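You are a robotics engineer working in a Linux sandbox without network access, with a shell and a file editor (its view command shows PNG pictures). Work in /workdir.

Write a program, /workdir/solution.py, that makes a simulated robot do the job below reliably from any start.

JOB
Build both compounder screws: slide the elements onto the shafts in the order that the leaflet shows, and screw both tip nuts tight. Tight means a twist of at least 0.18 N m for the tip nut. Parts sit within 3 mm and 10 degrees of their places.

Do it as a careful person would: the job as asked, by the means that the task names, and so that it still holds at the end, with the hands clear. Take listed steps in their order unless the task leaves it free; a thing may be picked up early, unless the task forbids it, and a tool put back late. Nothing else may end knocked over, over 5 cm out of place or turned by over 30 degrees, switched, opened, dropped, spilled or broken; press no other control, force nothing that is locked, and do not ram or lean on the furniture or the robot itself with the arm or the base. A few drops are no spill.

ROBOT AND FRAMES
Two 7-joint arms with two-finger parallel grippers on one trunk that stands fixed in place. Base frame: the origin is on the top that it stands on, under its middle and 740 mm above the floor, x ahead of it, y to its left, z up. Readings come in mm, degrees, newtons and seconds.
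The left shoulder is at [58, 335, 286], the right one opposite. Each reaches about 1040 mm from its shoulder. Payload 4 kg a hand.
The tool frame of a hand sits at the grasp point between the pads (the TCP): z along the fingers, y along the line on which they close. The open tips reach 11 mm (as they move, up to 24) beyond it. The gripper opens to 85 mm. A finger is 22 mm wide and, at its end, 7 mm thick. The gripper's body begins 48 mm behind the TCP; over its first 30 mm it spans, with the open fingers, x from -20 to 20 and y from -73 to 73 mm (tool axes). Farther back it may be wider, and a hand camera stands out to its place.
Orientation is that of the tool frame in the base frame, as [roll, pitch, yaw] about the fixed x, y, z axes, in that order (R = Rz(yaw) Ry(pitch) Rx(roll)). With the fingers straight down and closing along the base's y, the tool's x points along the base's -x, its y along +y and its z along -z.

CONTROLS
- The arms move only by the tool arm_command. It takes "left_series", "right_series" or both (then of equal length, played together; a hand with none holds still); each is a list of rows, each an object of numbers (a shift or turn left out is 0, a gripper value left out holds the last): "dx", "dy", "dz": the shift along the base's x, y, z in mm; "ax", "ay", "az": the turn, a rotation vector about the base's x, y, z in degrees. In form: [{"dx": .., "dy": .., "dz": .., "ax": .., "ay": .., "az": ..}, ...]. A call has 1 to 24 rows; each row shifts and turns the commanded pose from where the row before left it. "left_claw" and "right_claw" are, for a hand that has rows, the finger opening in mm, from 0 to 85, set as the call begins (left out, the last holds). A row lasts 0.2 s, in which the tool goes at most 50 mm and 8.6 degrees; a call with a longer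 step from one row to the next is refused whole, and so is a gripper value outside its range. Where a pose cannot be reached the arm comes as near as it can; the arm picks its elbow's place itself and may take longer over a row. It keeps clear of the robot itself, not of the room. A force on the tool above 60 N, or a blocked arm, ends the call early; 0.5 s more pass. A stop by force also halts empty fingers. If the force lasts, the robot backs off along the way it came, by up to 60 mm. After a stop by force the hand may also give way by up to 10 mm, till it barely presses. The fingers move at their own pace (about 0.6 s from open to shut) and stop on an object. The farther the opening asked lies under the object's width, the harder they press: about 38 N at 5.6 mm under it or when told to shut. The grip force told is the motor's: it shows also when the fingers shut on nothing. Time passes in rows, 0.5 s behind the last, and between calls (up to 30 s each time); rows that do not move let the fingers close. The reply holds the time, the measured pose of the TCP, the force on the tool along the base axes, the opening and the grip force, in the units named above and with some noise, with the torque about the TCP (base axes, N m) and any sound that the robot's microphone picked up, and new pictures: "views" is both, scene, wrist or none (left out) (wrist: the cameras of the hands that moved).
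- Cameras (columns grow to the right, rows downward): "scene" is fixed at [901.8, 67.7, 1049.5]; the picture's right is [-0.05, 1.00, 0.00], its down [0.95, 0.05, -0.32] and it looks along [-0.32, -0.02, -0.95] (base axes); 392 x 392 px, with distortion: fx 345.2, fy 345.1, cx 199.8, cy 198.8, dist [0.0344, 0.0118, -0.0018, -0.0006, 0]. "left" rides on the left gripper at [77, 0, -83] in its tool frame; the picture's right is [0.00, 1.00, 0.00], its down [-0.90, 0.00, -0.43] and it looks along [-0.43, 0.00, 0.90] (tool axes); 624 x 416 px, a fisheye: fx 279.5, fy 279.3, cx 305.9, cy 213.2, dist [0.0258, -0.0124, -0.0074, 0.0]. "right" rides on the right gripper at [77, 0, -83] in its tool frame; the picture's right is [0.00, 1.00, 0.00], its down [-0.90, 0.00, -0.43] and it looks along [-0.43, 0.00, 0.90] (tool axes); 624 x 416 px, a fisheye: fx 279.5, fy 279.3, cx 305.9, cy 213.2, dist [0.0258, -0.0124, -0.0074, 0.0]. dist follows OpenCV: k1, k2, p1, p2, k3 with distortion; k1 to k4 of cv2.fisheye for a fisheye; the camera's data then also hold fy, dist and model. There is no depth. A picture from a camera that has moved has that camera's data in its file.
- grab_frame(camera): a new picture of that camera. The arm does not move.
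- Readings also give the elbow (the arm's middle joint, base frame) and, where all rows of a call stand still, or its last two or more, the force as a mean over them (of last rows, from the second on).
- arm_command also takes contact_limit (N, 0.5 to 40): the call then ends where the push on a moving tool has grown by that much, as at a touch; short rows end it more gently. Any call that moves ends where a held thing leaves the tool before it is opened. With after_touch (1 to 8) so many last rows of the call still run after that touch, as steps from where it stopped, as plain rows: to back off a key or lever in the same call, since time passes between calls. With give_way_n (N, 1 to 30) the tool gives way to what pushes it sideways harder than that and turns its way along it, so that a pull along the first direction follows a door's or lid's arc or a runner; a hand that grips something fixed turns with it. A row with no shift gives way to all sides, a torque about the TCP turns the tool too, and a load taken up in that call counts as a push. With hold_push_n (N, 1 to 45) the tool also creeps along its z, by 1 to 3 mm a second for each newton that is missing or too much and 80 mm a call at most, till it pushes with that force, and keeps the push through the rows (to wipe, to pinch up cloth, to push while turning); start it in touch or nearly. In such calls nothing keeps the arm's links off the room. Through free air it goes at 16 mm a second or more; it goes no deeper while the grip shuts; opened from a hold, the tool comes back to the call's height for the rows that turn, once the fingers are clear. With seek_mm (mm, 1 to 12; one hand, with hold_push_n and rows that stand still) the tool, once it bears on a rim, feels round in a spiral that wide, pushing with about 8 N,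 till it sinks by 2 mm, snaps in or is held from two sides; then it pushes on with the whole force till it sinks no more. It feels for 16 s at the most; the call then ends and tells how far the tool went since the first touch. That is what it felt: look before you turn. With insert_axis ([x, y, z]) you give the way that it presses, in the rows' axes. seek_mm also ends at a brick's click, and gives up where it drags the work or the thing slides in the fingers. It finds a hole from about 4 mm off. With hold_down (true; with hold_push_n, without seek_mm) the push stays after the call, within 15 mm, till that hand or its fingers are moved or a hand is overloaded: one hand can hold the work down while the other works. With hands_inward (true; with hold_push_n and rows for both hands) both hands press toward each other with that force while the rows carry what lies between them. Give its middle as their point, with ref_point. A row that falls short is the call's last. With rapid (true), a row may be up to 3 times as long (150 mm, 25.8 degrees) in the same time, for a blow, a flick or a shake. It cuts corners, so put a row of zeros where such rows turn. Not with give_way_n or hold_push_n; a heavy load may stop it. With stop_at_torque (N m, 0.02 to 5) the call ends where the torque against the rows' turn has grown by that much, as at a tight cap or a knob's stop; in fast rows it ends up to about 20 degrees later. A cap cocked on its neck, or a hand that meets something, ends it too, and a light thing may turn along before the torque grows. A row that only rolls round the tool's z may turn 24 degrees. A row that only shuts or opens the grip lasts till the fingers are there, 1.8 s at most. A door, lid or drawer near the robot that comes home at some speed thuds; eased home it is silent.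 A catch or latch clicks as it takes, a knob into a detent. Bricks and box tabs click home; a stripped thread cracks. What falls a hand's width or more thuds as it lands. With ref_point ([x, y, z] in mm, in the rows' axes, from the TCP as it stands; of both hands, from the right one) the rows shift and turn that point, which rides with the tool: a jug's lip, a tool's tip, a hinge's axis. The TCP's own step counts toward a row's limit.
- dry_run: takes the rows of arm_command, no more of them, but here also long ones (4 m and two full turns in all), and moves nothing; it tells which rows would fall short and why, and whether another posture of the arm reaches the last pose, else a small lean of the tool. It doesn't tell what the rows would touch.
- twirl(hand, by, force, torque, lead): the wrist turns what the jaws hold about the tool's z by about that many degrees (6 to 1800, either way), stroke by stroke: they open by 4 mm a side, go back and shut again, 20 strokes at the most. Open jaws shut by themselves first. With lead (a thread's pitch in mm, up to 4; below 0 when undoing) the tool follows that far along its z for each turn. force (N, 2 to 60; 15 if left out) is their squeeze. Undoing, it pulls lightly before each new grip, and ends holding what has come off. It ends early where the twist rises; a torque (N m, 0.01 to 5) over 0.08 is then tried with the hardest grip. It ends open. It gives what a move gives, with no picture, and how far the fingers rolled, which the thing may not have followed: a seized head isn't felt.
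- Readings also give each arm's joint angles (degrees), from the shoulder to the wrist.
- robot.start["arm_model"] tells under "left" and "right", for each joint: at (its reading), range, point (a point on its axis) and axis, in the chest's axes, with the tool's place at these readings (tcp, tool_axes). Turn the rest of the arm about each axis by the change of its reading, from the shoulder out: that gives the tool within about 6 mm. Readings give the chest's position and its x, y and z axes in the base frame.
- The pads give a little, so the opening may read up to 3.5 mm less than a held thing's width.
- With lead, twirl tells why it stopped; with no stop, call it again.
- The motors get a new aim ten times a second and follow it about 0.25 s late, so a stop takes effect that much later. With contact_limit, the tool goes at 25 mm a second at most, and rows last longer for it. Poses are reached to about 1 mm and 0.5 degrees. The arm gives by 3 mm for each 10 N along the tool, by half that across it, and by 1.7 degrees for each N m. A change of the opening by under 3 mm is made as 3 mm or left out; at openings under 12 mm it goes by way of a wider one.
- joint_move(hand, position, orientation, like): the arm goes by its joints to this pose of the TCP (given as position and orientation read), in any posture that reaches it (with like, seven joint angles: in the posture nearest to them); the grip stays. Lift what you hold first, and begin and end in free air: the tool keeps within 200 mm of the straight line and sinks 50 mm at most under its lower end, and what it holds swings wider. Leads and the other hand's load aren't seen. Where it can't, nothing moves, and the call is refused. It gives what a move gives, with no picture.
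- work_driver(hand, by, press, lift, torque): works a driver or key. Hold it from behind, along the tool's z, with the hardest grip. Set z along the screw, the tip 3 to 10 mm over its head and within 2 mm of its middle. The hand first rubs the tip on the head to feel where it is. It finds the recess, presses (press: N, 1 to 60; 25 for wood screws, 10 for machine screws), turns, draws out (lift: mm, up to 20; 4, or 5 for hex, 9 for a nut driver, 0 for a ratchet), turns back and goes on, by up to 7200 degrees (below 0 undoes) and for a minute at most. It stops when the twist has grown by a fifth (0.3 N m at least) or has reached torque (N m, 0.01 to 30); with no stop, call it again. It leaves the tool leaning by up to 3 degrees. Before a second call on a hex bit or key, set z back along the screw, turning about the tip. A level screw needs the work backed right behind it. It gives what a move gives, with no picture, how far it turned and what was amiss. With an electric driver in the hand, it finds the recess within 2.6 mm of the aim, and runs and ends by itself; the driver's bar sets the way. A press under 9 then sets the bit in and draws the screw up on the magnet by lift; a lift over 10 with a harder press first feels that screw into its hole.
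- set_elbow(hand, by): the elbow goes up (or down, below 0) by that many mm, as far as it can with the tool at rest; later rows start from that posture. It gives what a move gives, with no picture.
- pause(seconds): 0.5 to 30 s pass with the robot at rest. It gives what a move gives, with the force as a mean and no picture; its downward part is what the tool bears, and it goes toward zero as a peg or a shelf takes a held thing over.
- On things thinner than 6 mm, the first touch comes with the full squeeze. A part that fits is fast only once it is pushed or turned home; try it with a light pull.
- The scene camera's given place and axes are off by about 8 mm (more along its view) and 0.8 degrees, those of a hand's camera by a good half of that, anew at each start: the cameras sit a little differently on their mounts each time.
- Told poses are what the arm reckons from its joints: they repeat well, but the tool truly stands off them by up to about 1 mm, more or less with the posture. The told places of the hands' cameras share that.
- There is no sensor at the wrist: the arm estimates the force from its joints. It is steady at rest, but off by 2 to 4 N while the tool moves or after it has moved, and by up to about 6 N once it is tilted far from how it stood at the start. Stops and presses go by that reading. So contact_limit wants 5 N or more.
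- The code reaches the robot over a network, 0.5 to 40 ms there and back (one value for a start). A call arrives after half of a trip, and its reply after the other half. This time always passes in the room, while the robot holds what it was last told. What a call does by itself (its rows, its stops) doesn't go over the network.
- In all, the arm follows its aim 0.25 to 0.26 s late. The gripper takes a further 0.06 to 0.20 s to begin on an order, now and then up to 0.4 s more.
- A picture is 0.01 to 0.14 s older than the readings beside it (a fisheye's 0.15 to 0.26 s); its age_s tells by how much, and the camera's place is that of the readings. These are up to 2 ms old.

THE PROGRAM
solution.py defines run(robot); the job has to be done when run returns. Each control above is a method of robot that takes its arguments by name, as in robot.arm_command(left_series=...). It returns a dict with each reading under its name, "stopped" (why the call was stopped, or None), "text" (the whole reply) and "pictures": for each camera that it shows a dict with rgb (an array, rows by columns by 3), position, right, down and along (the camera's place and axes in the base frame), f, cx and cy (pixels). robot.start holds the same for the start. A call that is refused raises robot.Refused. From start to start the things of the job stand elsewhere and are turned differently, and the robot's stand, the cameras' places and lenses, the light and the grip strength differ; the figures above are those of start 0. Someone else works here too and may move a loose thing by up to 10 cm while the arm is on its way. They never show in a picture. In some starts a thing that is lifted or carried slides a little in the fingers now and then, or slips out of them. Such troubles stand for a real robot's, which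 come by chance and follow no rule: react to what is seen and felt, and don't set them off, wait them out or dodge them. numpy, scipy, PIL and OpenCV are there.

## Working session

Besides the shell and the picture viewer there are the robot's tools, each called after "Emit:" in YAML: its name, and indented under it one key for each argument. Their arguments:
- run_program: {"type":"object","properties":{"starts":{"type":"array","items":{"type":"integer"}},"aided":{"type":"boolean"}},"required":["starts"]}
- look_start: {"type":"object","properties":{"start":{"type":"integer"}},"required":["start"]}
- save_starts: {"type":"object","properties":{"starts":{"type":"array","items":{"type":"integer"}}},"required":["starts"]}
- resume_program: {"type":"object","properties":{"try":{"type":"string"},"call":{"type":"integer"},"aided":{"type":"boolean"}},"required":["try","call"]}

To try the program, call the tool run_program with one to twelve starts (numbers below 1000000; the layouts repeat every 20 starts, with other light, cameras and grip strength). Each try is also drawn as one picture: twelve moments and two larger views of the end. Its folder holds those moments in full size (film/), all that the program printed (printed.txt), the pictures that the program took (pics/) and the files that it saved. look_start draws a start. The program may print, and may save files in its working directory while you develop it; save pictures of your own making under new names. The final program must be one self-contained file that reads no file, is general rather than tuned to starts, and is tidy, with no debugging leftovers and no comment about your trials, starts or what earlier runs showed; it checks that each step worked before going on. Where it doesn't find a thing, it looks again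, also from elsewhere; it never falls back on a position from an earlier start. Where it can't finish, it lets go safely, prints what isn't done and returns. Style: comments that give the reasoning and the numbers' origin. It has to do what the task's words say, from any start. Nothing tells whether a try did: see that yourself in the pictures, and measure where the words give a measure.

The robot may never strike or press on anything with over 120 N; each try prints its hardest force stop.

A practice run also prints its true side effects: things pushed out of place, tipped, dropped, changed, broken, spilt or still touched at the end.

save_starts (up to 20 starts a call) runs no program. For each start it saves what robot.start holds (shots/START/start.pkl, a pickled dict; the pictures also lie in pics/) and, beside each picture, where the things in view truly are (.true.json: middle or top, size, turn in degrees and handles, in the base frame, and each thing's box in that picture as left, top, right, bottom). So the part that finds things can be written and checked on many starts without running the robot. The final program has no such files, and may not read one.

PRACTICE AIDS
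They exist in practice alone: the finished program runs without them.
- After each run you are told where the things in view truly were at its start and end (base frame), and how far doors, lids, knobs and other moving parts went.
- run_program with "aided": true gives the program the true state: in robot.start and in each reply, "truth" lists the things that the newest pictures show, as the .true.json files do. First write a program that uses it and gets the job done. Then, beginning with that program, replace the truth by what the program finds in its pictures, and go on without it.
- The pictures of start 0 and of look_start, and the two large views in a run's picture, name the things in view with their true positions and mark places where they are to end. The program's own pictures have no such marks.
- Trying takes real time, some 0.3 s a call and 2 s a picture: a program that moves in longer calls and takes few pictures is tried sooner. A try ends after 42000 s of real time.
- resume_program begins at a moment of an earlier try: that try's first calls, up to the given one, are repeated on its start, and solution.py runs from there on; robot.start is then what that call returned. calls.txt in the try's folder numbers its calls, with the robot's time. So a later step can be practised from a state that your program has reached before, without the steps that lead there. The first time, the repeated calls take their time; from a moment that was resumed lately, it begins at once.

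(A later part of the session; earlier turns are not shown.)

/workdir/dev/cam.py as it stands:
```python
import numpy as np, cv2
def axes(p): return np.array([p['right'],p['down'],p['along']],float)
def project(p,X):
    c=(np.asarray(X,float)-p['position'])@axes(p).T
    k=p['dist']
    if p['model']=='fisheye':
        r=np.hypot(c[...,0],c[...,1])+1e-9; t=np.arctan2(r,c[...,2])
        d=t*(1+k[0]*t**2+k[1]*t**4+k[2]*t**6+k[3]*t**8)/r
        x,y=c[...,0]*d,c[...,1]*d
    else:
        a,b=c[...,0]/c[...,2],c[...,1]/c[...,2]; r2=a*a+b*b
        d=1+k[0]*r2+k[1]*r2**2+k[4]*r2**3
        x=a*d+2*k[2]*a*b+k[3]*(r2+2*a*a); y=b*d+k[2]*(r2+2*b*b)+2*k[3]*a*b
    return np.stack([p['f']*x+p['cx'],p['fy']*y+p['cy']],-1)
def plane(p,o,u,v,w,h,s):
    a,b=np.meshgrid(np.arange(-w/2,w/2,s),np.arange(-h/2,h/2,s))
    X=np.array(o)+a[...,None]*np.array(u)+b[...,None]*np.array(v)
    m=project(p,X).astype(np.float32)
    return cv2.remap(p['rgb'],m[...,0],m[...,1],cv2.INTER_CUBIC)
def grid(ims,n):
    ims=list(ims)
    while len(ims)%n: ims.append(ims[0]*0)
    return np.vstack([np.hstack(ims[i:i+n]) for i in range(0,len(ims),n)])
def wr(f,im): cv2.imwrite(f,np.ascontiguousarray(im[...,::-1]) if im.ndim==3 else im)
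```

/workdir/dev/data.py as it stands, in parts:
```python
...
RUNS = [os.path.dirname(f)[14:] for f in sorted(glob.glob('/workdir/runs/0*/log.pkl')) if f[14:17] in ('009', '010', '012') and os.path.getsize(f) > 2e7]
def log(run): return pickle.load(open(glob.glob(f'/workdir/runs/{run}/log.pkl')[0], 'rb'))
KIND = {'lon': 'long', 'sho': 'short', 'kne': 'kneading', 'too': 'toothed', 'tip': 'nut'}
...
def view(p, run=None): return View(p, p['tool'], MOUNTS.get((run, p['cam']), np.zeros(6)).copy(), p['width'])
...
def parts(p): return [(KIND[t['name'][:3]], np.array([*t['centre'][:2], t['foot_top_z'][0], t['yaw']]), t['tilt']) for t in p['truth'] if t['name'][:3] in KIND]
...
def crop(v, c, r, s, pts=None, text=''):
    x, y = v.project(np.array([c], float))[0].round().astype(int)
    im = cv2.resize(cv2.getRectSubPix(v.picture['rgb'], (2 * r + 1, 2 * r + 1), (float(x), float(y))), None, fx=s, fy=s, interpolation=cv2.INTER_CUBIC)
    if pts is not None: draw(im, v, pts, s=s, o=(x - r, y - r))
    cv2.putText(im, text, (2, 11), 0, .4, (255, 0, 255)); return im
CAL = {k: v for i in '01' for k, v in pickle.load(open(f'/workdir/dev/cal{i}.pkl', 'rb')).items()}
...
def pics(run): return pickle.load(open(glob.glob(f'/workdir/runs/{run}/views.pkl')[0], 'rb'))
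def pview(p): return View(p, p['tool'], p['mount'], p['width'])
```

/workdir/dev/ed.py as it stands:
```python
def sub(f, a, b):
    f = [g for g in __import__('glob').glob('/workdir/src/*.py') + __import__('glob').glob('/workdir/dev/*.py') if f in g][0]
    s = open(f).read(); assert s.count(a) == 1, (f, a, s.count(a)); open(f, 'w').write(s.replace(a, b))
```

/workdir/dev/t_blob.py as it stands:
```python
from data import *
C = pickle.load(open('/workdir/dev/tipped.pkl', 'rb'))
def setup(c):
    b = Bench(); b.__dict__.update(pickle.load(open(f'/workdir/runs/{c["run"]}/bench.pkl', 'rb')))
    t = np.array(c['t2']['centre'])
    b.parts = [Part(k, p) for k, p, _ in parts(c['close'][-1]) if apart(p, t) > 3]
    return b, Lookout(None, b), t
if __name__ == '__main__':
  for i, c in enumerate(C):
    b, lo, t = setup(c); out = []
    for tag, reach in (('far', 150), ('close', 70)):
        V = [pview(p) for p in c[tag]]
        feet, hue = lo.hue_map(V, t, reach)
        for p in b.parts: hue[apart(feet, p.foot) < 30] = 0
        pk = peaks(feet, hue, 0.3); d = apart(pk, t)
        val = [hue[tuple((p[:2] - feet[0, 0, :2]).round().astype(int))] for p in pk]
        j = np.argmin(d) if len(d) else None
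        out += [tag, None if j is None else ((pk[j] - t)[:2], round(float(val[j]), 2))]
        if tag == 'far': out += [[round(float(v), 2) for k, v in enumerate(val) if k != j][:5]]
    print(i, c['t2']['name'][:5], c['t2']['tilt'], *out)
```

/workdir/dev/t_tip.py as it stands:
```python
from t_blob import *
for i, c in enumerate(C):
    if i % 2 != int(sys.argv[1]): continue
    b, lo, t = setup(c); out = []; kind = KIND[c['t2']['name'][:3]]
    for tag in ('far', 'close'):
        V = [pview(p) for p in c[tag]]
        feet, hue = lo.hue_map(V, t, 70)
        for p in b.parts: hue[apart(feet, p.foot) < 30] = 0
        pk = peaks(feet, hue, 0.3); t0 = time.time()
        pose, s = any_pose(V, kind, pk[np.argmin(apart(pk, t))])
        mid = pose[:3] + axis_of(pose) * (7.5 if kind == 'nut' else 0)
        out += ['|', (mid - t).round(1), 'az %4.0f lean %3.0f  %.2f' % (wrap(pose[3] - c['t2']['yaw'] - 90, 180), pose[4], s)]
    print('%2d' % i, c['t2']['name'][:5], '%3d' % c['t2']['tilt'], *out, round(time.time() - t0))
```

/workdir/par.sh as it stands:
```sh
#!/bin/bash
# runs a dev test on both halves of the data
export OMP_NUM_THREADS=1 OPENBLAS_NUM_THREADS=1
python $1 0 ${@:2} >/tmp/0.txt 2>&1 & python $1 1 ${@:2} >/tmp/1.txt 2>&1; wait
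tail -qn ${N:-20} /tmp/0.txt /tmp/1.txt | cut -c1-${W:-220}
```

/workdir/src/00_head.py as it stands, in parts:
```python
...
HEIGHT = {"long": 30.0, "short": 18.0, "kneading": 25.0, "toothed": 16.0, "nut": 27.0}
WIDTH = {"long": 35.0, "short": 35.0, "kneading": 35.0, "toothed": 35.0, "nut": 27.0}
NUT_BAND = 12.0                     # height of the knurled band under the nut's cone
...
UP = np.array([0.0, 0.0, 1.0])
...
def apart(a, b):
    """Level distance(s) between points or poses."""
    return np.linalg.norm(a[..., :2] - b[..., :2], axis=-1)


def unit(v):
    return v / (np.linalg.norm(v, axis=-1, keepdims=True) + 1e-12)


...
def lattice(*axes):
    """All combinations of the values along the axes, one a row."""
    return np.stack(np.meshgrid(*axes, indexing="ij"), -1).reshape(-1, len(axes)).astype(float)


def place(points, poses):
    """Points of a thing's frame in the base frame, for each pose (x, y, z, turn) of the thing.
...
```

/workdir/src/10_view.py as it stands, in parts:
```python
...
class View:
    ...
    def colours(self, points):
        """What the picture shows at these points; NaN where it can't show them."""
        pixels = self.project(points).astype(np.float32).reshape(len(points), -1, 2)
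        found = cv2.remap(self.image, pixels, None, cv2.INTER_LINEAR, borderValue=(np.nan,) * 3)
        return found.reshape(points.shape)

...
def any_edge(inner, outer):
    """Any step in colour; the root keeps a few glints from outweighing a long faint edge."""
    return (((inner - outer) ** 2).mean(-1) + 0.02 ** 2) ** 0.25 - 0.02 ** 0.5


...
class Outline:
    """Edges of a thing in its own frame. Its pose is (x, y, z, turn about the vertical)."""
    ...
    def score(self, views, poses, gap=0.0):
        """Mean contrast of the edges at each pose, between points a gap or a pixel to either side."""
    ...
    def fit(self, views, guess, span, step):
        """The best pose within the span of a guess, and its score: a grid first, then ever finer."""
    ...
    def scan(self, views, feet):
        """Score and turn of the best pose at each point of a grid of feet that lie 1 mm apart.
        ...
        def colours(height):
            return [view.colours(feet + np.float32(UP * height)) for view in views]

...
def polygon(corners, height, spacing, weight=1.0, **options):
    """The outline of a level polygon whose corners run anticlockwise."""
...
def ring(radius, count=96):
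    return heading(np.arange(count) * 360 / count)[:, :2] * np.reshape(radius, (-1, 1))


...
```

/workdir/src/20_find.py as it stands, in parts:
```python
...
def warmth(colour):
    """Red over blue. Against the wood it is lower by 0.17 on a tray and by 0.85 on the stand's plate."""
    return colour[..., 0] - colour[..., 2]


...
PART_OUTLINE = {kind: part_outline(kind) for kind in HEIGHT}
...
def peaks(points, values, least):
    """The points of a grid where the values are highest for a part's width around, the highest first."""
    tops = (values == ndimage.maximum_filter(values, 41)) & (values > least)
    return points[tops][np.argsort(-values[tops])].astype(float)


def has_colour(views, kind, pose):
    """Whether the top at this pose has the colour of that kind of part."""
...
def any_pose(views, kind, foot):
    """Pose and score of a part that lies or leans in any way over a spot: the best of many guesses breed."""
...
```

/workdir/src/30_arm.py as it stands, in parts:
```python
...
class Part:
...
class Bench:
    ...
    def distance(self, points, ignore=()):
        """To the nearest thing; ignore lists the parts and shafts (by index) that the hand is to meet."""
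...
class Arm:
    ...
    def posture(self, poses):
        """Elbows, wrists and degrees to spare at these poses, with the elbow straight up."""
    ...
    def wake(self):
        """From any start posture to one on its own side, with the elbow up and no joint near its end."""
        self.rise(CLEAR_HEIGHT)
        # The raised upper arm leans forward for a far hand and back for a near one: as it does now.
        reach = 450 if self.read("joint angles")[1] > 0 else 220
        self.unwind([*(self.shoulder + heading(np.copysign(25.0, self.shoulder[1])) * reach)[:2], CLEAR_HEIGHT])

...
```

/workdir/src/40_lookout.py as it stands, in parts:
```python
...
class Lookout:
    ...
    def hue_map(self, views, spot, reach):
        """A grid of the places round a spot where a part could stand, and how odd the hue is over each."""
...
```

```bash
cd /workdir
cat > dev/t_tip2.py <<'E'
from t_blob import *
ims = []
for i, c in enumerate(C):
    if i % 2 != int(sys.argv[1]): continue
    b, lo, t = setup(c); out = []; kind = KIND[c['t2']['name'][:3]]
    b.parts = [Part(k, p) for q in c['far'] for k, p, _ in parts(q) if apart(p, t) > 12]
    V = [pview(p) for p in c['far']]
    feet, hue = lo.hue_map(V, t, 200)
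    for p in b.parts: hue[apart(feet, p.foot) < 30] = 0
    for pk in peaks(feet, hue, 0.4):
        true = apart(pk, t) < 9
        ks = [k for k in HEIGHT if has_colour(V, k, np.r_[pk + UP * (20 - HEIGHT[k]) * (k != 'nut'), 0])]
        if true: out.insert(0, f'TRUE {kind} {[k[0] for k in ks]} {"" if kind in ks else "MISSED"}')
        elif ks:
            sc = {k[0]: round(float(any_pose(V, k, pk)[1]), 2) for k in ks}
            out.append(str(sc))
            if max(sc.values()) > .13: ims += [crop(v, pk + UP * 15, 30, 2, text=f'{max(sc.values())} {"".join(sc)}') for v in V[1:2]]
    print('%2d' % i, *[o.replace("'", '').replace(': ', '') for o in out])
wr(f'/workdir/v/{"ab"[int(sys.argv[1])]}.png', grid(ims, 12))
E
bash par.sh dev/t_tip2.py; python -c "
import cv2,numpy as np
cv2.imwrite('v/a.png',np.vstack([cv2.imread('v/a.png'),cv2.imread('v/b.png')]))"
```

```text
 0 TRUE long [l, s, n]  {n0.15} {l0.15, s0.15, n0.17} {n0.17} {n0.14} {n0.16} {n0.15} {l0.08, s0.08, n0.08}
 2 TRUE toothed [t]  {t0.11} {l0.08, s0.08, n0.11} {l0.07, n0.08}
 4 TRUE long [l, s, n] 
 6 TRUE nut [l, n]  {l0.16, n0.16} {l0.1, s0.1, n0.08} {l0.13, n0.1} {l0.12, s0.12, n0.11} {l0.29, n0.14} {l0.35, n0.19} {l0.12, s0.09, n0.11}
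 8 TRUE long [l, s, n]  {l0.13, s0.13, n0.13} {l0.12, s0.11, n0.12} {t0.12} {l0.29, n0.19} {l0.14, s0.14, n0.13} {l0.15, n0.13} {l0.21, n0.15}
10 TRUE nut [l, n]  {l0.06, s0.06, n0.06} {l0.12, s0.12, n0.1} {l0.16, n0.13} {l0.14, s0.13, n0.13} {l0.1, s0.1, n0.11}
12 TRUE kneading [k]  {l0.09, s0.08, n0.08} {l0.1, s0.1, n0.09} {k0.09} {l0.12, s0.08, n0.12} {l0.13, s0.13, n0.12} {l0.1, s0.1, n0.13} {l0.2}
14 TRUE long [l, s, n]  {s0.07} {l0.06, s0.06, n0.06} {l0.09, s0.09, n0.09} {k0.09} {k0.09, n0.08} {l0.07, s0.07, n0.07} {l0.1, s0.1, n0.09} {l0.06, s0.06, n0.08} {l0.13, n0.11}
16 TRUE long [l, s, n]  {l0.1, s0.07, n0.08}
18 TRUE short [s]  {l0.09, s0.07, n0.07} {s0.09, n0.09} {l0.13, s0.1, n0.11} {l0.12, s0.1, n0.09} {l0.3, n0.26} {n0.2} {l0.1, n0.08}
20 TRUE nut [l, s, n]  {t0.11} {l0.12, s0.08, n0.1} {s0.12} {l0.09, n0.12} {l0.12, s0.09, n0.11} {l0.18, n0.15}
22 TRUE short [s]  {l0.12, n0.12} {l0.08, n0.09} {l0.07, s0.07, n0.09} {l0.07, s0.07, n0.09}
24 TRUE toothed [t]  {l0.11, n0.11} {t0.09} {s0.13} {l0.13, s0.13, n0.11} {n0.17} {l0.22, s0.21, n0.19}
26 TRUE long [l, s, n]  {l0.09, s0.08, n0.08} {l0.12, s0.11, n0.12} {k0.09, n0.08} {l0.14, s0.12, n0.14} {k0.06} {l0.08, s0.07, n0.09} {l0.07, s0.07, n0.09}
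 1 TRUE short [s]  {t0.11} {l0.1, s0.09, n0.11} {l0.09, s0.07, n0.07}
 3 TRUE nut [l, s, n]  {l0.07, s0.08, n0.09} {l0.06, n0.08} {l0.07, n0.08} {l0.07, s0.07, n0.1} {l0.08, s0.08, n0.1}
 5 TRUE short [s]  {l0.11, s0.09, n0.11}
 7 TRUE long [l, n]  {l0.18, s0.14, n0.13} {l0.18, n0.14}
 9 TRUE toothed [t]  {l0.17, n0.14} {s0.08}
11 TRUE long [l, s, n]  {l0.13, s0.08, n0.12} {l0.14, s0.14, n0.13} {l0.16, s0.17, n0.15} {l0.22, s0.11, n0.13} {l0.04, s0.04, n0.05} {k0.14}
13 TRUE nut [l, s, n]  {l0.17, s0.16, n0.17} {n0.11} {l0.25, s0.12, n0.16} {k0.16}
15 TRUE kneading [k]  {t0.06} {t0.08} {s0.26} {l0.09, s0.09, n0.12} {l0.06, s0.06, n0.07} {l0.23, s0.23, n0.19}
17 TRUE short [s]  {l0.13, s0.12, n0.11} {k0.12}
19 TRUE kneading [k]  {l0.09, s0.08, n0.08} {k0.07} {l0.09, s0.07, n0.08} {l0.14, s0.14, n0.15} {l0.07, t0.07} {s0.22} {l0.12, n0.11}
21 TRUE long [l, s, n]  {t0.11} {l0.1, s0.11, n0.09} {l0.21} {l0.11, n0.12} {l0.13, s0.13, n0.12} {l0.14, s0.15, n0.15} {l0.09, n0.11}
23 TRUE kneading [k]  {t0.11, n0.1} {s0.12, n0.13} {l0.22}
25 TRUE nut [l, s, n]  {s0.12, n0.11} {l0.11, s0.1, n0.12} {l0.1, s0.1, n0.12} {l0.18, s0.15, n0.14} {l0.07, s0.07, n0.08}
27 TRUE short [s]  {l0.1, s0.1, n0.1} {n0.07} {l0.12, s0.1, n0.13} {s0.13, n0.12} {t0.12} {l0.08, n0.11} {l0.09, n0.07} {l0.07, n0.06}
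```

View /workdir/v/a.png

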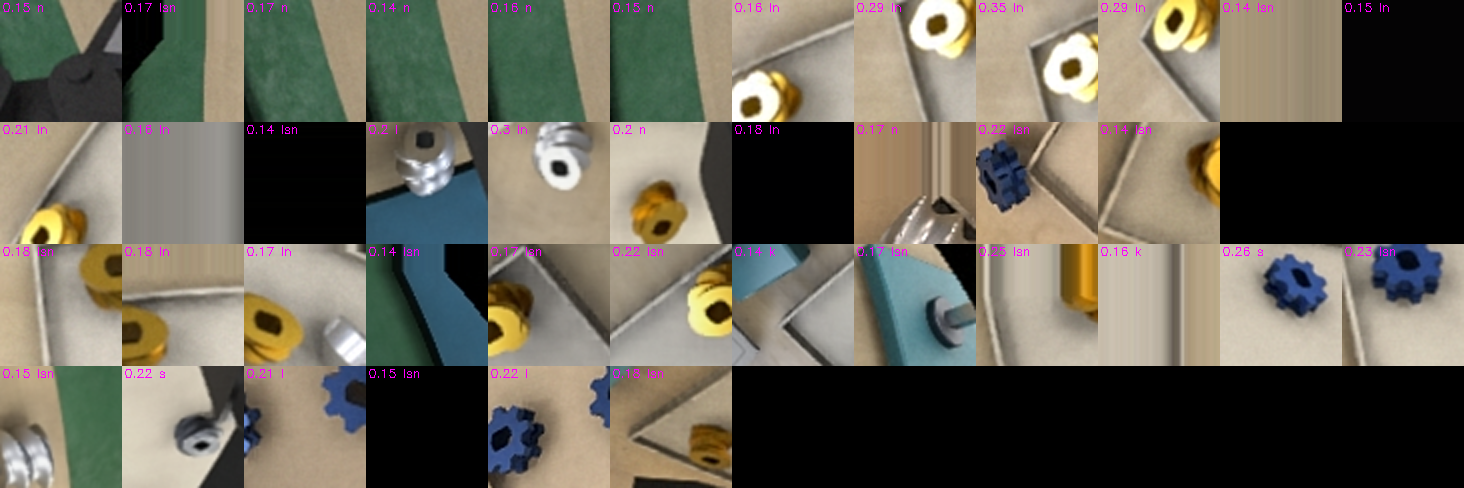

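```bash
cd /workdir && cat > dev/t_tip3.py <<'E'
from t_blob import *
def stands_out(views, kind, foot, h=18):
    core, around = (foot + polygon(ring(radius), height, 3).points for radius, height in ((6, h), (WIDTH[kind] * 0.8, 10)))
    steps = [np.nanpercentile(abs(warmth(view.colours(around)) - np.nanmedian(warmth(view.colours(core)))), 15) for view in views]
    return np.nanmedian(steps) if np.isfinite(steps).sum() > 1 else 0
T, F = [], []
for i, c in enumerate(C):
    b, lo, t = setup(c); out = []; kind = KIND[c['t2']['name'][:3]]
    b.parts = [Part(k, p) for q in c['far'] for k, p, _ in parts(q) if apart(p, t) > 12]
    V = [pview(p) for p in c['far']]
    feet, hue = lo.hue_map(V, t, 200)
    for p in b.parts: hue[apart(feet, p.foot) < 30] = 0
    for pk in peaks(feet, hue, 0.4):
        if has_colour(V, kind, np.r_[pk + UP * (20 - HEIGHT[kind]) * (kind != 'nut'), 0]):
            (T if apart(pk, t) < 9 else F).append((stands_out(V, kind, pk), i, *pk))
np.set_printoptions(precision=3)
print(np.array(sorted(T))[:6]); print(len(F)); print(np.array(sorted(F))[-16:])
T, F = [], []
for i in '01':
    for r, P, cands in pickle.load(open(f'/workdir/dev/nutc{i}.pkl', 'rb')):
        V = [pview(p) for p in P]
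        for pose, s, h, ok in cands:
            if s > .095 and h > .3 and has_colour(V, 'nut', pose): (T if ok else F).append((stands_out(V, 'nut', pose[:3]), s, *pose[:3]))
print(np.array(sorted(T))[:5]); print(len(F)); print(np.array(sorted(F))[-8:])
E
cd dev; python t_tip3.py | tail -40
```

```text
[[   0.02    13.     681.     350.       4.   ]
 [   0.117   10.     307.    -257.       4.   ]
 [   0.119    6.     768.     256.       4.   ]
 [   0.134    4.     493.    -293.       4.   ]
 [   0.135    7.     724.     386.       4.   ]
 [   0.136    0.     545.     260.       4.   ]]
79
[[   0.025   27.     366.      49.      16.   ]
 [   0.028   18.     389.      94.      16.   ]
 [   0.029   18.     367.     124.      16.   ]
 [   0.03    24.     525.     150.      16.   ]
 [   0.031   10.     437.    -162.       4.   ]
 [   0.032   18.     476.     210.      16.   ]
 [   0.039    8.     848.     296.       4.   ]
 [   0.04    21.     849.     -75.       0.   ]
 [   0.042    1.     473.     -38.      16.   ]
 [   0.047   18.     499.     162.      16.   ]
 [   0.049   25.     374.      54.      16.   ]
 [   0.066   13.     489.     148.      16.   ]
 [   0.069    6.     964.     213.       0.   ]
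 [   0.085   20.     888.      64.       0.   ]
 [   0.09    14.     370.     124.      16.   ]
 [   0.093   19.     440.     210.       0.   ]]
[[   0.046    0.099  717.25   318.688    4.   ]
 [   0.07     0.135  688.375  337.875    4.   ]
 [   0.073    0.195  556.5   -408.625    4.   ]
 [   0.081    0.161  683.562  310.812    4.   ]
 [   0.082    0.129  717.812  318.562    4.   ]]
90
[[   0.029    0.135  891.562  316.188    4.   ]
 [   0.031    0.15   277.312 -309.5      4.   ]
 [   0.031    0.112  768.375  160.938    4.   ]
 [   0.044    0.14   121.875 -157.375    4.   ]
 [   0.044    0.096  494.5   -388.       0.   ]
 [   0.053    0.102  454.438 -170.562    0.   ]
 [   0.072    0.175  278.312 -312.5      4.   ]
 [   0.26     0.102  490.     186.       0.   ]]
```

```bash
cd /workdir
awk '$1>=660 && $1<=760 || ($2>=660 && $2<=760)' runs/015_start524/printed.txt | cut -c1-260; grep -n "parts" runs/015_start546/printed.txt | tail -1 | grep -o "nut.*" | cut -c1-400; grep "46[0-9] check\|45[0-9] check" runs/015_start546/printed.txt | cut -c1-200; cat > dev/t_x.py <<'E'
from data import *
ims=[]
for run, t0, t1, c in (('015_start524', 403, 406, (849,326,29)), ('015_start546', 455, 463, (123,-170,18)), ('015_start546', 60, 130, (123,-170,18))):
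    for p in pics(run):
        if t0 <= p['t'] <= t1 and (t0>100 or p['cam']=='right'): ims.append(crop(pview(p), c, 60, 2, text=str(p['t'])))
wr('/workdir/v/a.png', grid(ims, 5))
E
cd dev; python t_x.py
```

```text
    NOTE 701 r arm_c [286.6, -197.8, 93.8] F [0.9, 0.3, 0.8] q [175, -59, 93, 135, 65, 84, -10] w 47.3  {'right hand out of reach, approached as far as the arm can': 'row 2 (row 2: joint 1 at its end (1 is at the shoulder); short by 5.0 mm and 1.0 degrees)'}
    NOTE 702 r arm_c [286.9, -197.7, 94.0] F [0.9, 0.4, 1.0] q [176, -61, 92, 135, 66, 87, -12] w 47.3  {'right hand out of reach, approached as far as the arm can': 'row 1 (row 1: joint 1 at its end (1 is at the shoulder); short by 39.0 mm and 6.0 degrees)'}
    NOTE 702 r arm_c [286.9, -197.6, 94.0] F [1.0, 0.4, 0.9] q [176, -61, 92, 135, 66, 87, -12] w 47.3  {'right hand out of reach, approached as far as the arm can': 'row 1 (row 1: joint 1 at its end (1 is at the shoulder); short by 38.0 mm and 6.0 degrees)'}
702 pick (<r short[159.9, -141.1, 4.0, 161.9]/0.52/0 az100 t-30 l4 sNone f0.0> ()) RAISED Setback('the right arm did not get there: out of reach')
707 check (short[260.0, -196.6, 4.0, 124.1]/0.51/0 (v) (12 12 0 90)) -> None
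709 check (short[260.0, -196.8, 4.0, 124.1]/0.51/0 (v v) (1.50 1.50 0 5)) -> None
    . 711 r arm_c [261.4, -197.1, 32.1] F [1.2, -1.2, -0.5] q [155, -88, 80, 140, 75, 88, 45] w 47.3  
713 pick (<r short[260.0, -196.8, 4.0, 124.1]/0.51/0 az161 t10 l4 sNone f0.0> ()) -> <r short[260.0, -196.8, 4.0, 124.1]/0.51/0 az160 t10 l4 sNone f0.0>
    NOTE 731 r arm_c [316.7, -109.8, 143.6] F [0.5, -0.3, -1.0] q [176, -38, 110, 118, 45, 64, -175] w 47.3  {'right hand out of reach, approached as far as the arm can': 'row 2 (row 2: joint 1, 7 at its end (1 is at the shoulder); short by 8.0 mm and 1.0 degr
    NOTE 731 r arm_c [315.1, -108.2, 143.2] F [1.6, 0.6, -1.0] q [175, -38, 109, 118, 45, 63, -175] w 47.3  {'right hand out of reach, approached as far as the arm can': 'row 1 (row 1: joint 1, 7 at its end (1 is at the shoulder); short by 36.0 mm and 6.0 degr
    NOTE 732 r arm_c [313.9, -106.9, 142.9] F [1.7, -0.4, 0.0] q [175, -39, 108, 118, 46, 64, -175] w 47.3  {'right hand out of reach, approached as far as the arm can': 'row 1 (row 1: joint 1, 7 at its end (1 is at the shoulder); short by 36.0 mm and 6.0 degr
732 pick (<r short[266.2, -46.5, 4.0, 111.9]/0.49/0 az300 t10 l4 sNone f0.0> ()) RAISED Setback('the right arm did not get there: out of reach')
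735 check (kneading[428.2, -133.5, 4.0, 132.5]/0.58/0 (v) (12 12 0 90)) -> None
738 check (kneading[428.2, -133.2, 4.0, 132.6]/0.58/0 (v v) (1.50 1.50 0 5)) -> None
    . 740 r arm_c [428.0, -133.3, 36.6] F [1.7, 0.3, 0.0] q [167, -57, 117, 113, 65, 56, -164] w 47.3  
742 pick (<r kneading[428.2, -133.2, 4.0, 132.6]/0.58/0 az280 t0 l10 sNone f0.0> ()) -> <r kneading[428.2, -133.2, 4.0, 132.6]/0.58/0 az280 t0 l10 sNone f0.0>
nut[122.1, -169.0, 4.0, 11.2]/0.22/0 nut[726.2, 148.3, 4.0, 123.8]/0.21/0 nut[511.0, 177.2, 16.0, 56.2]/0.11/0) trays ([269.7, -159.2, 0.0, 45.9] [732.4, 278.7, 0.0, 45.7]) stand [440.8, 151.5, 0.0, 36.5] leaf [299.9, 160.9, 0.0, -50.2] 8.0 ['[2.9, -3.0, 8.3, -0.3, -0.5, 0.1]', '[1.8, 3.1, -2.0, 0.0, -0.2, -0.0]']
459 check (nut[110.9, -173.2, 4.0, 11.2]/0.22/0 (v) (12 12 0 90)) -> None
462 check (nut[110.9, -173.2, 4.0, 11.2]/0.22/0 (v v) (1.50 1.50 0 5)) RAISED Lost('the nut part is not where it was seen')
463 check (long[180.7, -151.4, 4.0, 144.0]/0.55/0 (v) (12 12 0 90)) -> None
466 check (long[180.6, -151.4, 4.0, 144.1]/0.55/0 (v v) (1.50 1.50 0 5)) -> None
```

View /workdir/v/a.png

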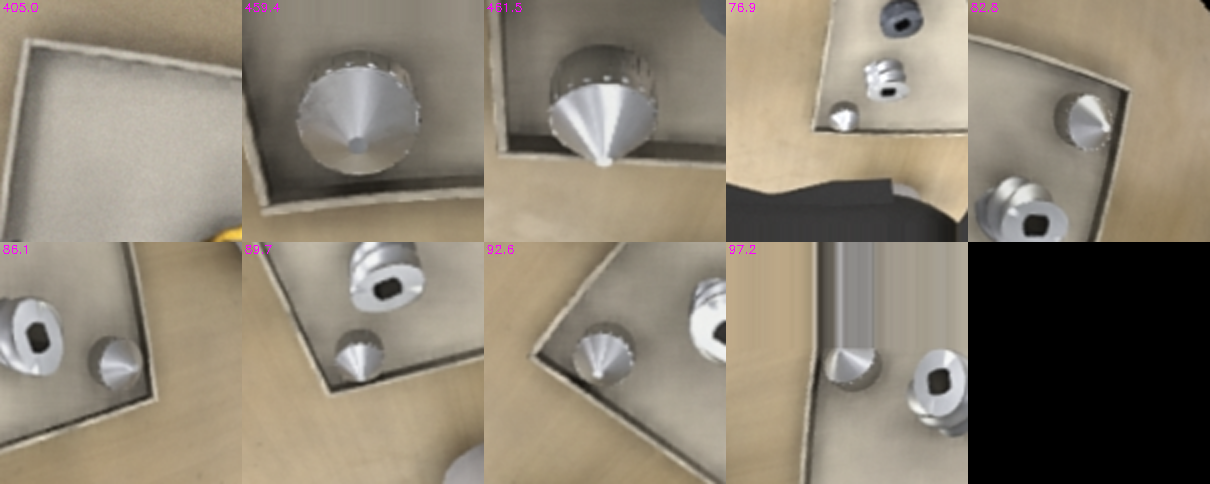

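```bash
cd /workdir && grep " r arm_c\| r set_e" runs/015_start524/printed.txt | cut -c1-140 | head; grep "pick (<r" runs/015_start524/printed.txt | cut -c1-100; awk '$2>600 && $2<702' runs/015_start524/calls.txt | awk '{printf "%s:%s ", $2, substr($4,1,3)}'; echo; cat > dev/t_x.py <<'E'
from data import *
for p in pics('015_start524'):
    if p['cam']=='right' and 500<p['t']<705:
        pos, ax = p['tool']; print(round(p['t']), p['tag'], pos.round(), round(np.degrees(np.arctan2(ax[0, 1], -ax[1, 1]))), round(np.degrees(np.arctan2(ax[2, 0], -ax[2, 2]))))
st = pickle.load(open('/workdir/shots/4/start.pkl','rb')); print(st['right_joint angles'], st['arm_model']['right']['range'], st['arm_model']['right']['point'][:2])
E
cd dev; python t_x.py; grep -ho " [lr] arm_c.* q \[[^]]*\]" ../runs/01[35]*/printed.txt | sed 's/.* q \[//; s/\]//' | awk -F, '{a=$1<0?-$1:$1; b=$3<0?-$3:$3; if (a>110||b>110) print}' | wc -l
```

```text
    . 524 r arm_c [252.3, -331.6, 28.4] F [1.9, 1.3, 0.3] q [12, 41, -7, 130, 23, 41, 0] w 38.8  
    NOTE 529 r arm_c [331.0, -271.1, 210.9] F [-0.2, -0.7, 0.0] q [17, -1, -7, 128, 14, 47, -69] w 18.9  12 (right hand): the held thing lef
    . 587 r arm_c [308.9, -154.5, 31.3] F [1.8, -0.1, 0.1] q [9, 37, -25, 126, 16, 26, 114] w 47.3  
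    NOTE 591 r arm_c [379.9, -115.8, 91.9] F [2.2, 0.0, -0.6] q [-8, 51, -35, 95, -3, 64, 129] w 26.4  5 (right hand): the held thing left t
    . 608 r arm_c [377.5, -180.5, 36.9] F [0.1, 0.4, 0.5] q [52, 37, 26, 122, -12, 28, -100] w 47.3  
    NOTE 701 r arm_c [286.6, -197.8, 93.8] F [0.9, 0.3, 0.8] q [175, -59, 93, 135, 65, 84, -10] w 47.3  {'right hand out of reach, approache
    NOTE 702 r arm_c [286.9, -197.7, 94.0] F [0.9, 0.4, 1.0] q [176, -61, 92, 135, 66, 87, -12] w 47.3  {'right hand out of reach, approache
    NOTE 702 r arm_c [286.9, -197.6, 94.0] F [1.0, 0.4, 0.9] q [176, -61, 92, 135, 66, 87, -12] w 47.3  {'right hand out of reach, approache
    . 711 r arm_c [261.4, -197.1, 32.1] F [1.2, -1.2, -0.5] q [155, -88, 80, 140, 75, 88, 45] w 47.3  
    NOTE 731 r arm_c [316.7, -109.8, 143.6] F [0.5, -0.3, -1.0] q [176, -38, 110, 118, 45, 64, -175] w 47.3  {'right hand out of reach, appr
526 pick (<r nut[247.5, -335.4, 0.0, 101.2]/0.23/0 az30 t-30 l4 sNone f0.0> ()) -> <r nut[247.5, -33
589 pick (<r long[307.0, -153.6, 4.0, 113.1]/0.60/0 az160 t10 l4 sNone f0.0> ()) -> <r long[307.0, -
610 pick (<r long[378.5, -182.8, 4.0, 105.7]/0.56/0 az280 t10 l10 sNone f0.0> ()) -> <r long[378.5, 
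702 pick (<r short[159.9, -141.1, 4.0, 161.9]/0.52/0 az100 t-30 l4 sNone f0.0> ()) RAISED Setback('t
713 pick (<r short[260.0, -196.8, 4.0, 124.1]/0.51/0 az161 t10 l4 sNone f0.0> ()) -> <r short[260.0,
732 pick (<r short[266.2, -46.5, 4.0, 111.9]/0.49/0 az300 t10 l4 sNone f0.0> ()) RAISED Setback('the
742 pick (<r kneading[428.2, -133.2, 4.0, 132.6]/0.58/0 az280 t0 l10 sNone f0.0> ()) -> <r kneading[
600.2:arm 601.0:arm 602.3:arm 603.1:arm 604.7:arm 605.5:arm 607.9:arm 609.0:arm 610.2:arm 614.6:arm 615.6:arm 616.6:arm 618.3:arm 619.2:arm 620.0:arm 621.9:arm 622.8:arm 624.0:arm 624.9:arm 625.9:arm 627.0:arm 627.7:arm 628.9:arm 629.9:arm 630.9:arm 631.9:arm 632.9:arm 634.4:arm 635.4:arm 636.3:arm 637.3:arm 638.2:arm 639.0:arm 639.7:arm 640.7:arm 641.6:arm 642.6:arm 643.5:arm 644.5:arm 645.5:arm 646.2:arm 647.2:arm 648.1:arm 649.1:arm 650.0:arm 651.0:arm 651.9:arm 652.7:arm 653.4:arm 654.4:arm 655.3:arm 656.3:arm 657.2:arm 658.0:arm 659.0:arm 660.0:arm 661.0:arm 662.0:arm 662.9:arm 663.9:arm 664.9:arm 665.9:arm 666.9:arm 667.9:arm 668.9:arm 669.8:arm 670.8:arm 671.8:arm 672.7:arm 674.6:arm 675.4:arm 676.7:arm 677.7:arm 678.6:arm 679.4:arm 680.4:arm 681.3:arm 682.2:arm 683.2:arm 683.9:arm 684.9:arm 685.8:arm 686.9:arm 687.7:arm 688.4:arm 689.4:arm 690.3:arm 691.3:arm 692.2:arm 693.0:arm 693.7:arm 694.6:arm 695.6:arm 696.4:arm 697.1:arm 698.1:arm 699.2:arm 700.8:arm 701.5:arm 
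520 pick [ 192. -368.   95.] 30 -30
522 pick [ 252. -331.   68.] 40 -30
536 look_round [ 436. -324.  159.] 112 12
543 far [ 317. -221.  165.] -102 12
547 far [ 305. -146.  181.] -15 -18
550 far [ 258. -193.  189.] 65 -20
554 far [ 360. -188.  162.] 144 11
563 close [ 303. -263.  101.] -138 0
566 close [ 358. -253.  103.] -75 -18
569 close [ 328. -235.  101.] 2 -18
572 close [ 341. -246.   96.] 57 -17
577 close [ 328. -378.   82.] 99 20
580 close [ 308. -223.  104.] 176 -1
582 pick [ 364. -175.  102.] 160 10
585 pick [ 309. -155.   74.] 160 10
601 look_round [395. -31. 170.] -66 10
603 pick [ 367. -122.  108.] -80 10
606 pick [ 378. -180.   79.] -80 10
628 look_round [ 570. -150.  162.] 108 10
640 far [ 492. -124.  170.] -81 10
646 far [ 500. -218.  165.] 11 -2
653 far [ 452. -342.  164.] 107 12
658 far [ 478. -152.  169.] 167 -6
675 close [ 520. -216.  100.] -125 -9
679 close [ 555. -203.  100.] -70 -20
684 close [ 551. -156.   96.] -8 -15
688 close [ 495. -151.  104.] 47 -8
694 close [ 513. -154.  100.] 111 -19
697 close [ 505. -187.  101.] 139 4
[3.3, 21.1, -36.3, 82.2, 12.5, 80.7, 140.2] [[-175.0, 175.0], [-126.0, 126.0], [-175.0, 175.0], [2.0, 145.0], [-175.0, 175.0], [-117.0, 117.0], [-175.0, 175.0]] [[60.0, -330.0, -128.3], [60.3, -335.4, 0.0]]
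83
```

```bash
cd /workdir && for f in runs/01[35]*/printed.txt; do echo $f; grep -o "[0-9]* [lr] arm_c.* q \[[^]]*\]" $f | sed 's/F \[[^]]*\]//' | awk '{s=$0; sub(/.* q \[/,"",s); split(s,q,","); a=q[1]<0?-q[1]:q[1]; b=q[3]+0<0?-q[3]:q[3]+0; if (a>110||b>110) print}' | awk 'NR%8==1' | head -6; done
```

```text
runs/013_start400/printed.txt
runs/013_start421/printed.txt
1017 l arm_c [-139.1, -337.6, 26.8]  q [-53, -73, -122, 51, -52, 69, -26]
1061 r arm_c [-17.3, -242.6, 263.0]  q [-174, -41, 15, 137, 16, 75, -38]
1288 l arm_c [32.1, 261.9, 334.8]  q [118, -36, -7, 123, 4, 92, 101]
1300 l arm_c [32.1, 261.9, 334.8]  q [118, -36, -7, 123, 4, 92, 101]
1313 l arm_c [32.1, 261.9, 334.8]  q [118, -36, -7, 123, 4, 92, 101]
1325 l arm_c [32.1, 261.9, 334.8]  q [118, -36, -7, 123, 4, 92, 101]
runs/013_start442/printed.txt
runs/013_start463/printed.txt
runs/015_start507/printed.txt
runs/015_start524/printed.txt
701 r arm_c [286.6, -197.8, 93.8]  q [175, -59, 93, 135, 65, 84, -10]
773 r arm_c [482.3, -37.3, 163.1]  q [175, -59, 96, 96, 70, 82, -95]
817 r arm_c [440.3, -16.0, 98.4]  q [175, -72, 95, 89, 61, 83, -102]
824 r arm_c [457.5, -28.2, 169.2]  q [175, -64, 96, 81, 52, 89, -87]
runs/015_start546/printed.txt
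719 r arm_c [274.9, -76.7, 31.9]  q [-128, -37, -161, 122, -33, 35, 163]
runs/015_start569/printed.txt
769 r arm_c [130.0, -148.5, 39.2]  q [-94, -46, -138, 125, -33, 56, 32]
```

```bash
cd /workdir
cat > dev/t_nutv.py <<'E'
from data import *
if not os.path.exists('/workdir/dev/nutv.pkl'):
    out = []
    def runs():
        for r in RUNS: yield [dict(p, mount=CAL[r, p['cam']]) for p in log(r) if p['cam'] != 'scene']
        for f in sorted(glob.glob('/workdir/runs/01[35]*/views.pkl')): yield pics(f.split('/')[-2])
    for L in runs():
        for p in L:
            v = pview(p)
            for k, pose, tilt in parts(p):
                d = v.place - pose[:3]
                if k == 'nut' and tilt < 2 and pose[2] < 6 and np.linalg.norm(d) < 230 and unit(d)[2] > .8 and np.isfinite(v.colours(place(polygon(ring(15), 12, 3).points, pose))).all():
                    out.append(({k: x for k, x in p.items() if k != 'truth'}, pose))
    pickle.dump(out, open('/workdir/dev/nutv.pkl', 'wb')); sys.exit()
D = pickle.load(open('/workdir/dev/nutv.pkl', 'rb'))[:200]
def make(radii, w, wb, wt):
    cone = functools.reduce(Outline.__add__, [polygon(ring(r), 29.4 - 1.34 * r, 2, -w) for r in radii])
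    sheen = Outline(cone.points, np.cross(UP, cone.normals), -cone.weights)
    cone.normals = unit(cone.normals - 1.34 * UP)
    return polygon(ring(13), NUT_BAND, 1.5, wb) + polygon(ring(1.8), 27, 0.8, wt) + cone + sheen + polygon(ring(17), NUT_BAND, 3, -0.5)
rng = np.random.default_rng(0)
for args in [((6, 10), .5, 1, 1), ((4, 7, 10), 1, 1, 1), ((4, 7, 10), 2, 1, 1), ((4, 7, 10), 1.5, 1, .5)][int(sys.argv[1])::2]:
    o = make(*args); R = []
    for p, pose in D:
        v = pview(p); f, s = o.fit([v], pose + [*rng.uniform(-3, 3, 2), 0, 0], (12, 12, 0, 0), 1.2)
        wrong = lattice(np.arange(-24, 25, 1.5), np.arange(-24, 25, 1.5), [0], [0]); wrong = wrong[apart(wrong, np.zeros(2)) > 5]
        R.append((apart(f, pose), s, o.score([v], pose + wrong, .6).max() / s))
    R = np.array(R); np.set_printoptions(precision=3)
    print(args, len(R), (R[:, 0] > 3.5).sum(), np.median(R[:, 0]).round(2), np.percentile(R[:, 1], [0, 5, 50]), np.percentile(R[:, 2], [50, 90, 100]))
E
python dev/t_nutv.py 0; bash par.sh dev/t_nutv.py
```

```text
((6, 10), 0.5, 1, 1) 117 10 0.93 [0.067 0.1   0.162] [0.652 1.007 1.307]
((4, 7, 10), 2, 1, 1) 117 12 0.93 [0.056 0.068 0.114] [0.767 1.122 1.613]
((4, 7, 10), 1, 1, 1) 117 10 0.91 [0.061 0.084 0.134] [0.708 1.031 1.404]
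((4, 7, 10), 1.5, 1, 0.5) 117 12 0.97 [0.056 0.067 0.11 ] [0.74  1.096 1.55 ]
```

```bash
cd /workdir && python - <<'E'
import sys; sys.path.insert(0,'dev')
from ed import sub
sub('t_nutv', "def make(radii, w, wb, wt):", "def make(radii, w, L, cap, wb=1, wt=1):")
sub('t_nutv', "np.cross(UP, cone.normals)", "L * np.cross(UP, cone.normals)")
sub('t_nutv', "= unit(cone.normals", "= L * unit(cone.normals")
sub('t_nutv', "1.5, wb)", "1.5, wb, contrast=lambda a, b: np.minimum(any_edge(a, b), cap))")
sub('t_nutv', "[((6, 10), .5, 1, 1), ((4, 7, 10), 1, 1, 1), ((4, 7, 10), 2, 1, 1), ((4, 7, 10), 1.5, 1, .5)]", "[((6, 10), .5, 1, .3), ((6, 10), .5, 1, .2), ((6, 9), .5, 3, 9), ((6, 9), .5, 3, .3), ((6, 9), 1, 3, .3), ((6, 9), 1, 4, .4)]")
E
bash par.sh dev/t_nutv.py
```

```text
((6, 10), 0.5, 1, 0.3) 117 4 0.89 [0.067 0.092 0.133] [0.662 0.972 1.201]
((6, 9), 0.5, 3, 9) 117 7 0.88 [0.084 0.118 0.186] [0.611 0.958 1.315]
((6, 9), 1, 3, 0.3) 117 0 0.81 [0.086 0.101 0.141] [0.584 0.836 1.102]
((6, 10), 0.5, 1, 0.2) 117 2 0.93 [0.054 0.078 0.107] [0.688 0.966 1.138]
((6, 9), 0.5, 3, 0.3) 117 2 0.88 [0.083 0.109 0.147] [0.607 0.883 1.09 ]
((6, 9), 1, 4, 0.4) 117 2 0.88 [0.096 0.113 0.164] [0.584 0.861 1.176]
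```

```bash
cd /workdir && python - <<'E'
import sys; sys.path.insert(0,'dev')
from ed import sub
sub('20_find', '''        cone = polygon(ring(6), 21.4, 2, -0.5) + polygon(ring(10), 16, 2, -0.5)
        sheen = Outline(cone.points, np.cross(UP, cone.normals), -cone.weights)
        cone.normals = unit(cone.normals - 1.34 * UP)
        return (polygon(ring(13), NUT_BAND, 1.5) + polygon(ring(1.8), height, 0.8) + cone + sheen
                + polygon(ring(17), NUT_BAND, 3, -0.5))
''', '''        # It changes slowly, so it is compared over three times the usual distance.
        cone = polygon(ring(6), 21.4, 2, -1) + polygon(ring(9), 17.3, 2, -1)
        sheen = Outline(cone.points, 3 * np.cross(UP, cone.normals), -cone.weights)
        cone.normals = 3 * unit(cone.normals - 1.34 * UP)
        return (polygon(ring(13), NUT_BAND, 1.5, contrast=faint_edge) + polygon(ring(1.8), height, 0.8)
                + cone + sheen + polygon(ring(17), NUT_BAND, 3, -0.5))
''')
sub('20_find', '''def light_edge''', '''def faint_edge(inner, outer):
    """Capped, so that the strong edges of a rim nearby count no more than the thing's own."""
    return np.minimum(any_edge(inner, outer), 0.3)


def light_edge''')
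sub('20_find', '''def upright_parts''', '''def stands_out(views, kind, foot):
    """By how much a spot's hue differs from nearly all round it: 0.05 or more for a part.

    A rim's shadow is as grey as steel, but it runs on to both sides.
    """
    core, around = polygon(ring(6), 18, 3).points, polygon(ring(0.8 * WIDTH[kind]), 10, 3).points
    hues = ([warmth(view.colours(foot + points)) for points in (core, around)] for view in views)
    steps = [np.nanpercentile(abs(outer - np.nanmedian(inner)), 15)
             for inner, outer in hues if np.isfinite(inner).any() and np.isfinite(outer).any()]
    return np.median(steps) if 2 * len(steps) >= min(len(views), 4) else 0.0


def upright_parts''')
E
cat > dev/t_x.py <<'E'
from data import *
T, F = [], []
for i in '01':
    for r, P, cands in pickle.load(open(f'/workdir/dev/nutc{i}.pkl', 'rb')):
        V = [pview(p) for p in P]
        for pose, s, h, ok in cands:
            if h > .3 and has_colour(V, 'nut', pose) and stands_out(V, 'nut', pose[:3]) > .035:
                g = np.arange(-30, 30); feet = (lattice(g, g, [0]) + pose[:3]).reshape(60, 60, 3).astype(np.float32)
                (T if ok else F).append((PART_OUTLINE['nut'].fit(V, pose, (2, 2, 0, 0), 1)[1], PART_OUTLINE['nut'].scan(V, feet)[0][27:34, 27:34].max(), *pose[:3]))
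np.set_printoptions(precision=3)
print(len(T), np.array(sorted(T))[:5], np.min(T, 0)); print(len(F)); print(np.array(sorted(F))[-8:])
D = pickle.load(open('/workdir/dev/nutv.pkl', 'rb'))
print(np.percentile([stands_out([pview(p)], 'nut', pose[:3]) for p, pose in D], [0, 2, 5, 10, 50]))
E
python dev/t_x.py; sed -i "s/for tag in ('far', 'close')/if kind != 'nut': continue\n    for tag in ('far', 'close')/" dev/t_tip.py; bash par.sh dev/t_tip.py
```

```text
47 [[   0.117    0.086  717.25   318.688    4.   ]
 [   0.12     0.086  281.938 -349.875    0.   ]
 [   0.133    0.098  442.438 -198.125    0.   ]
 [   0.136    0.115  688.375  337.875    4.   ]
 [   0.137    0.099  717.812  318.562    4.   ]] [   0.117    0.086  121.5   -487.062    0.   ]
50
[[   0.077    0.064  592.     312.       4.   ]
 [   0.08     0.069  475.     209.       0.   ]
 [   0.085    0.072  535.     240.       0.   ]
 [   0.089    0.072  531.     196.       0.   ]
 [   0.09     0.078  454.438 -170.562    0.   ]
 [   0.092    0.079  550.     191.       0.   ]
 [   0.095    0.073  490.     186.       0.   ]
 [   0.099    0.081  278.312 -312.5      4.   ]]
[0.022 0.032 0.045 0.061 0.113]
 6 tip n 133 | [-1.3  0.8  0.5] az   40 lean 128  0.21 | [-0.3  1.6  0.2] az   33 lean 126  0.23 2
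10 tip n 133 | [-0.9  1.1  0.5] az  -15 lean 129  0.27 | [-1.4  1.3  0.1] az  -14 lean 127  0.29 2
20 tip n 133 | [ 0.4  1.  -3.1] az    4 lean 142  0.27 | [ 0.3  0.2 -2.1] az    7 lean 137  0.24 2
 3 tip n 133 | [-0.8  0.7 -1.7] az  -49 lean 136  0.28 | [0.5 2.1 0.1] az  -52 lean 125  0.28 2
13 tip n  92 | [7.6 1.2 5.1] az   58 lean  52  0.14 | [-1.9 -0.7 -1.3] az    5 lean  89  0.16 2
25 tip n  90 | [ 2.3 -2.1  4. ] az  -23 lean  37  0.15 | [0.5 0.  1.4] az    0 lean  89  0.21 2
```

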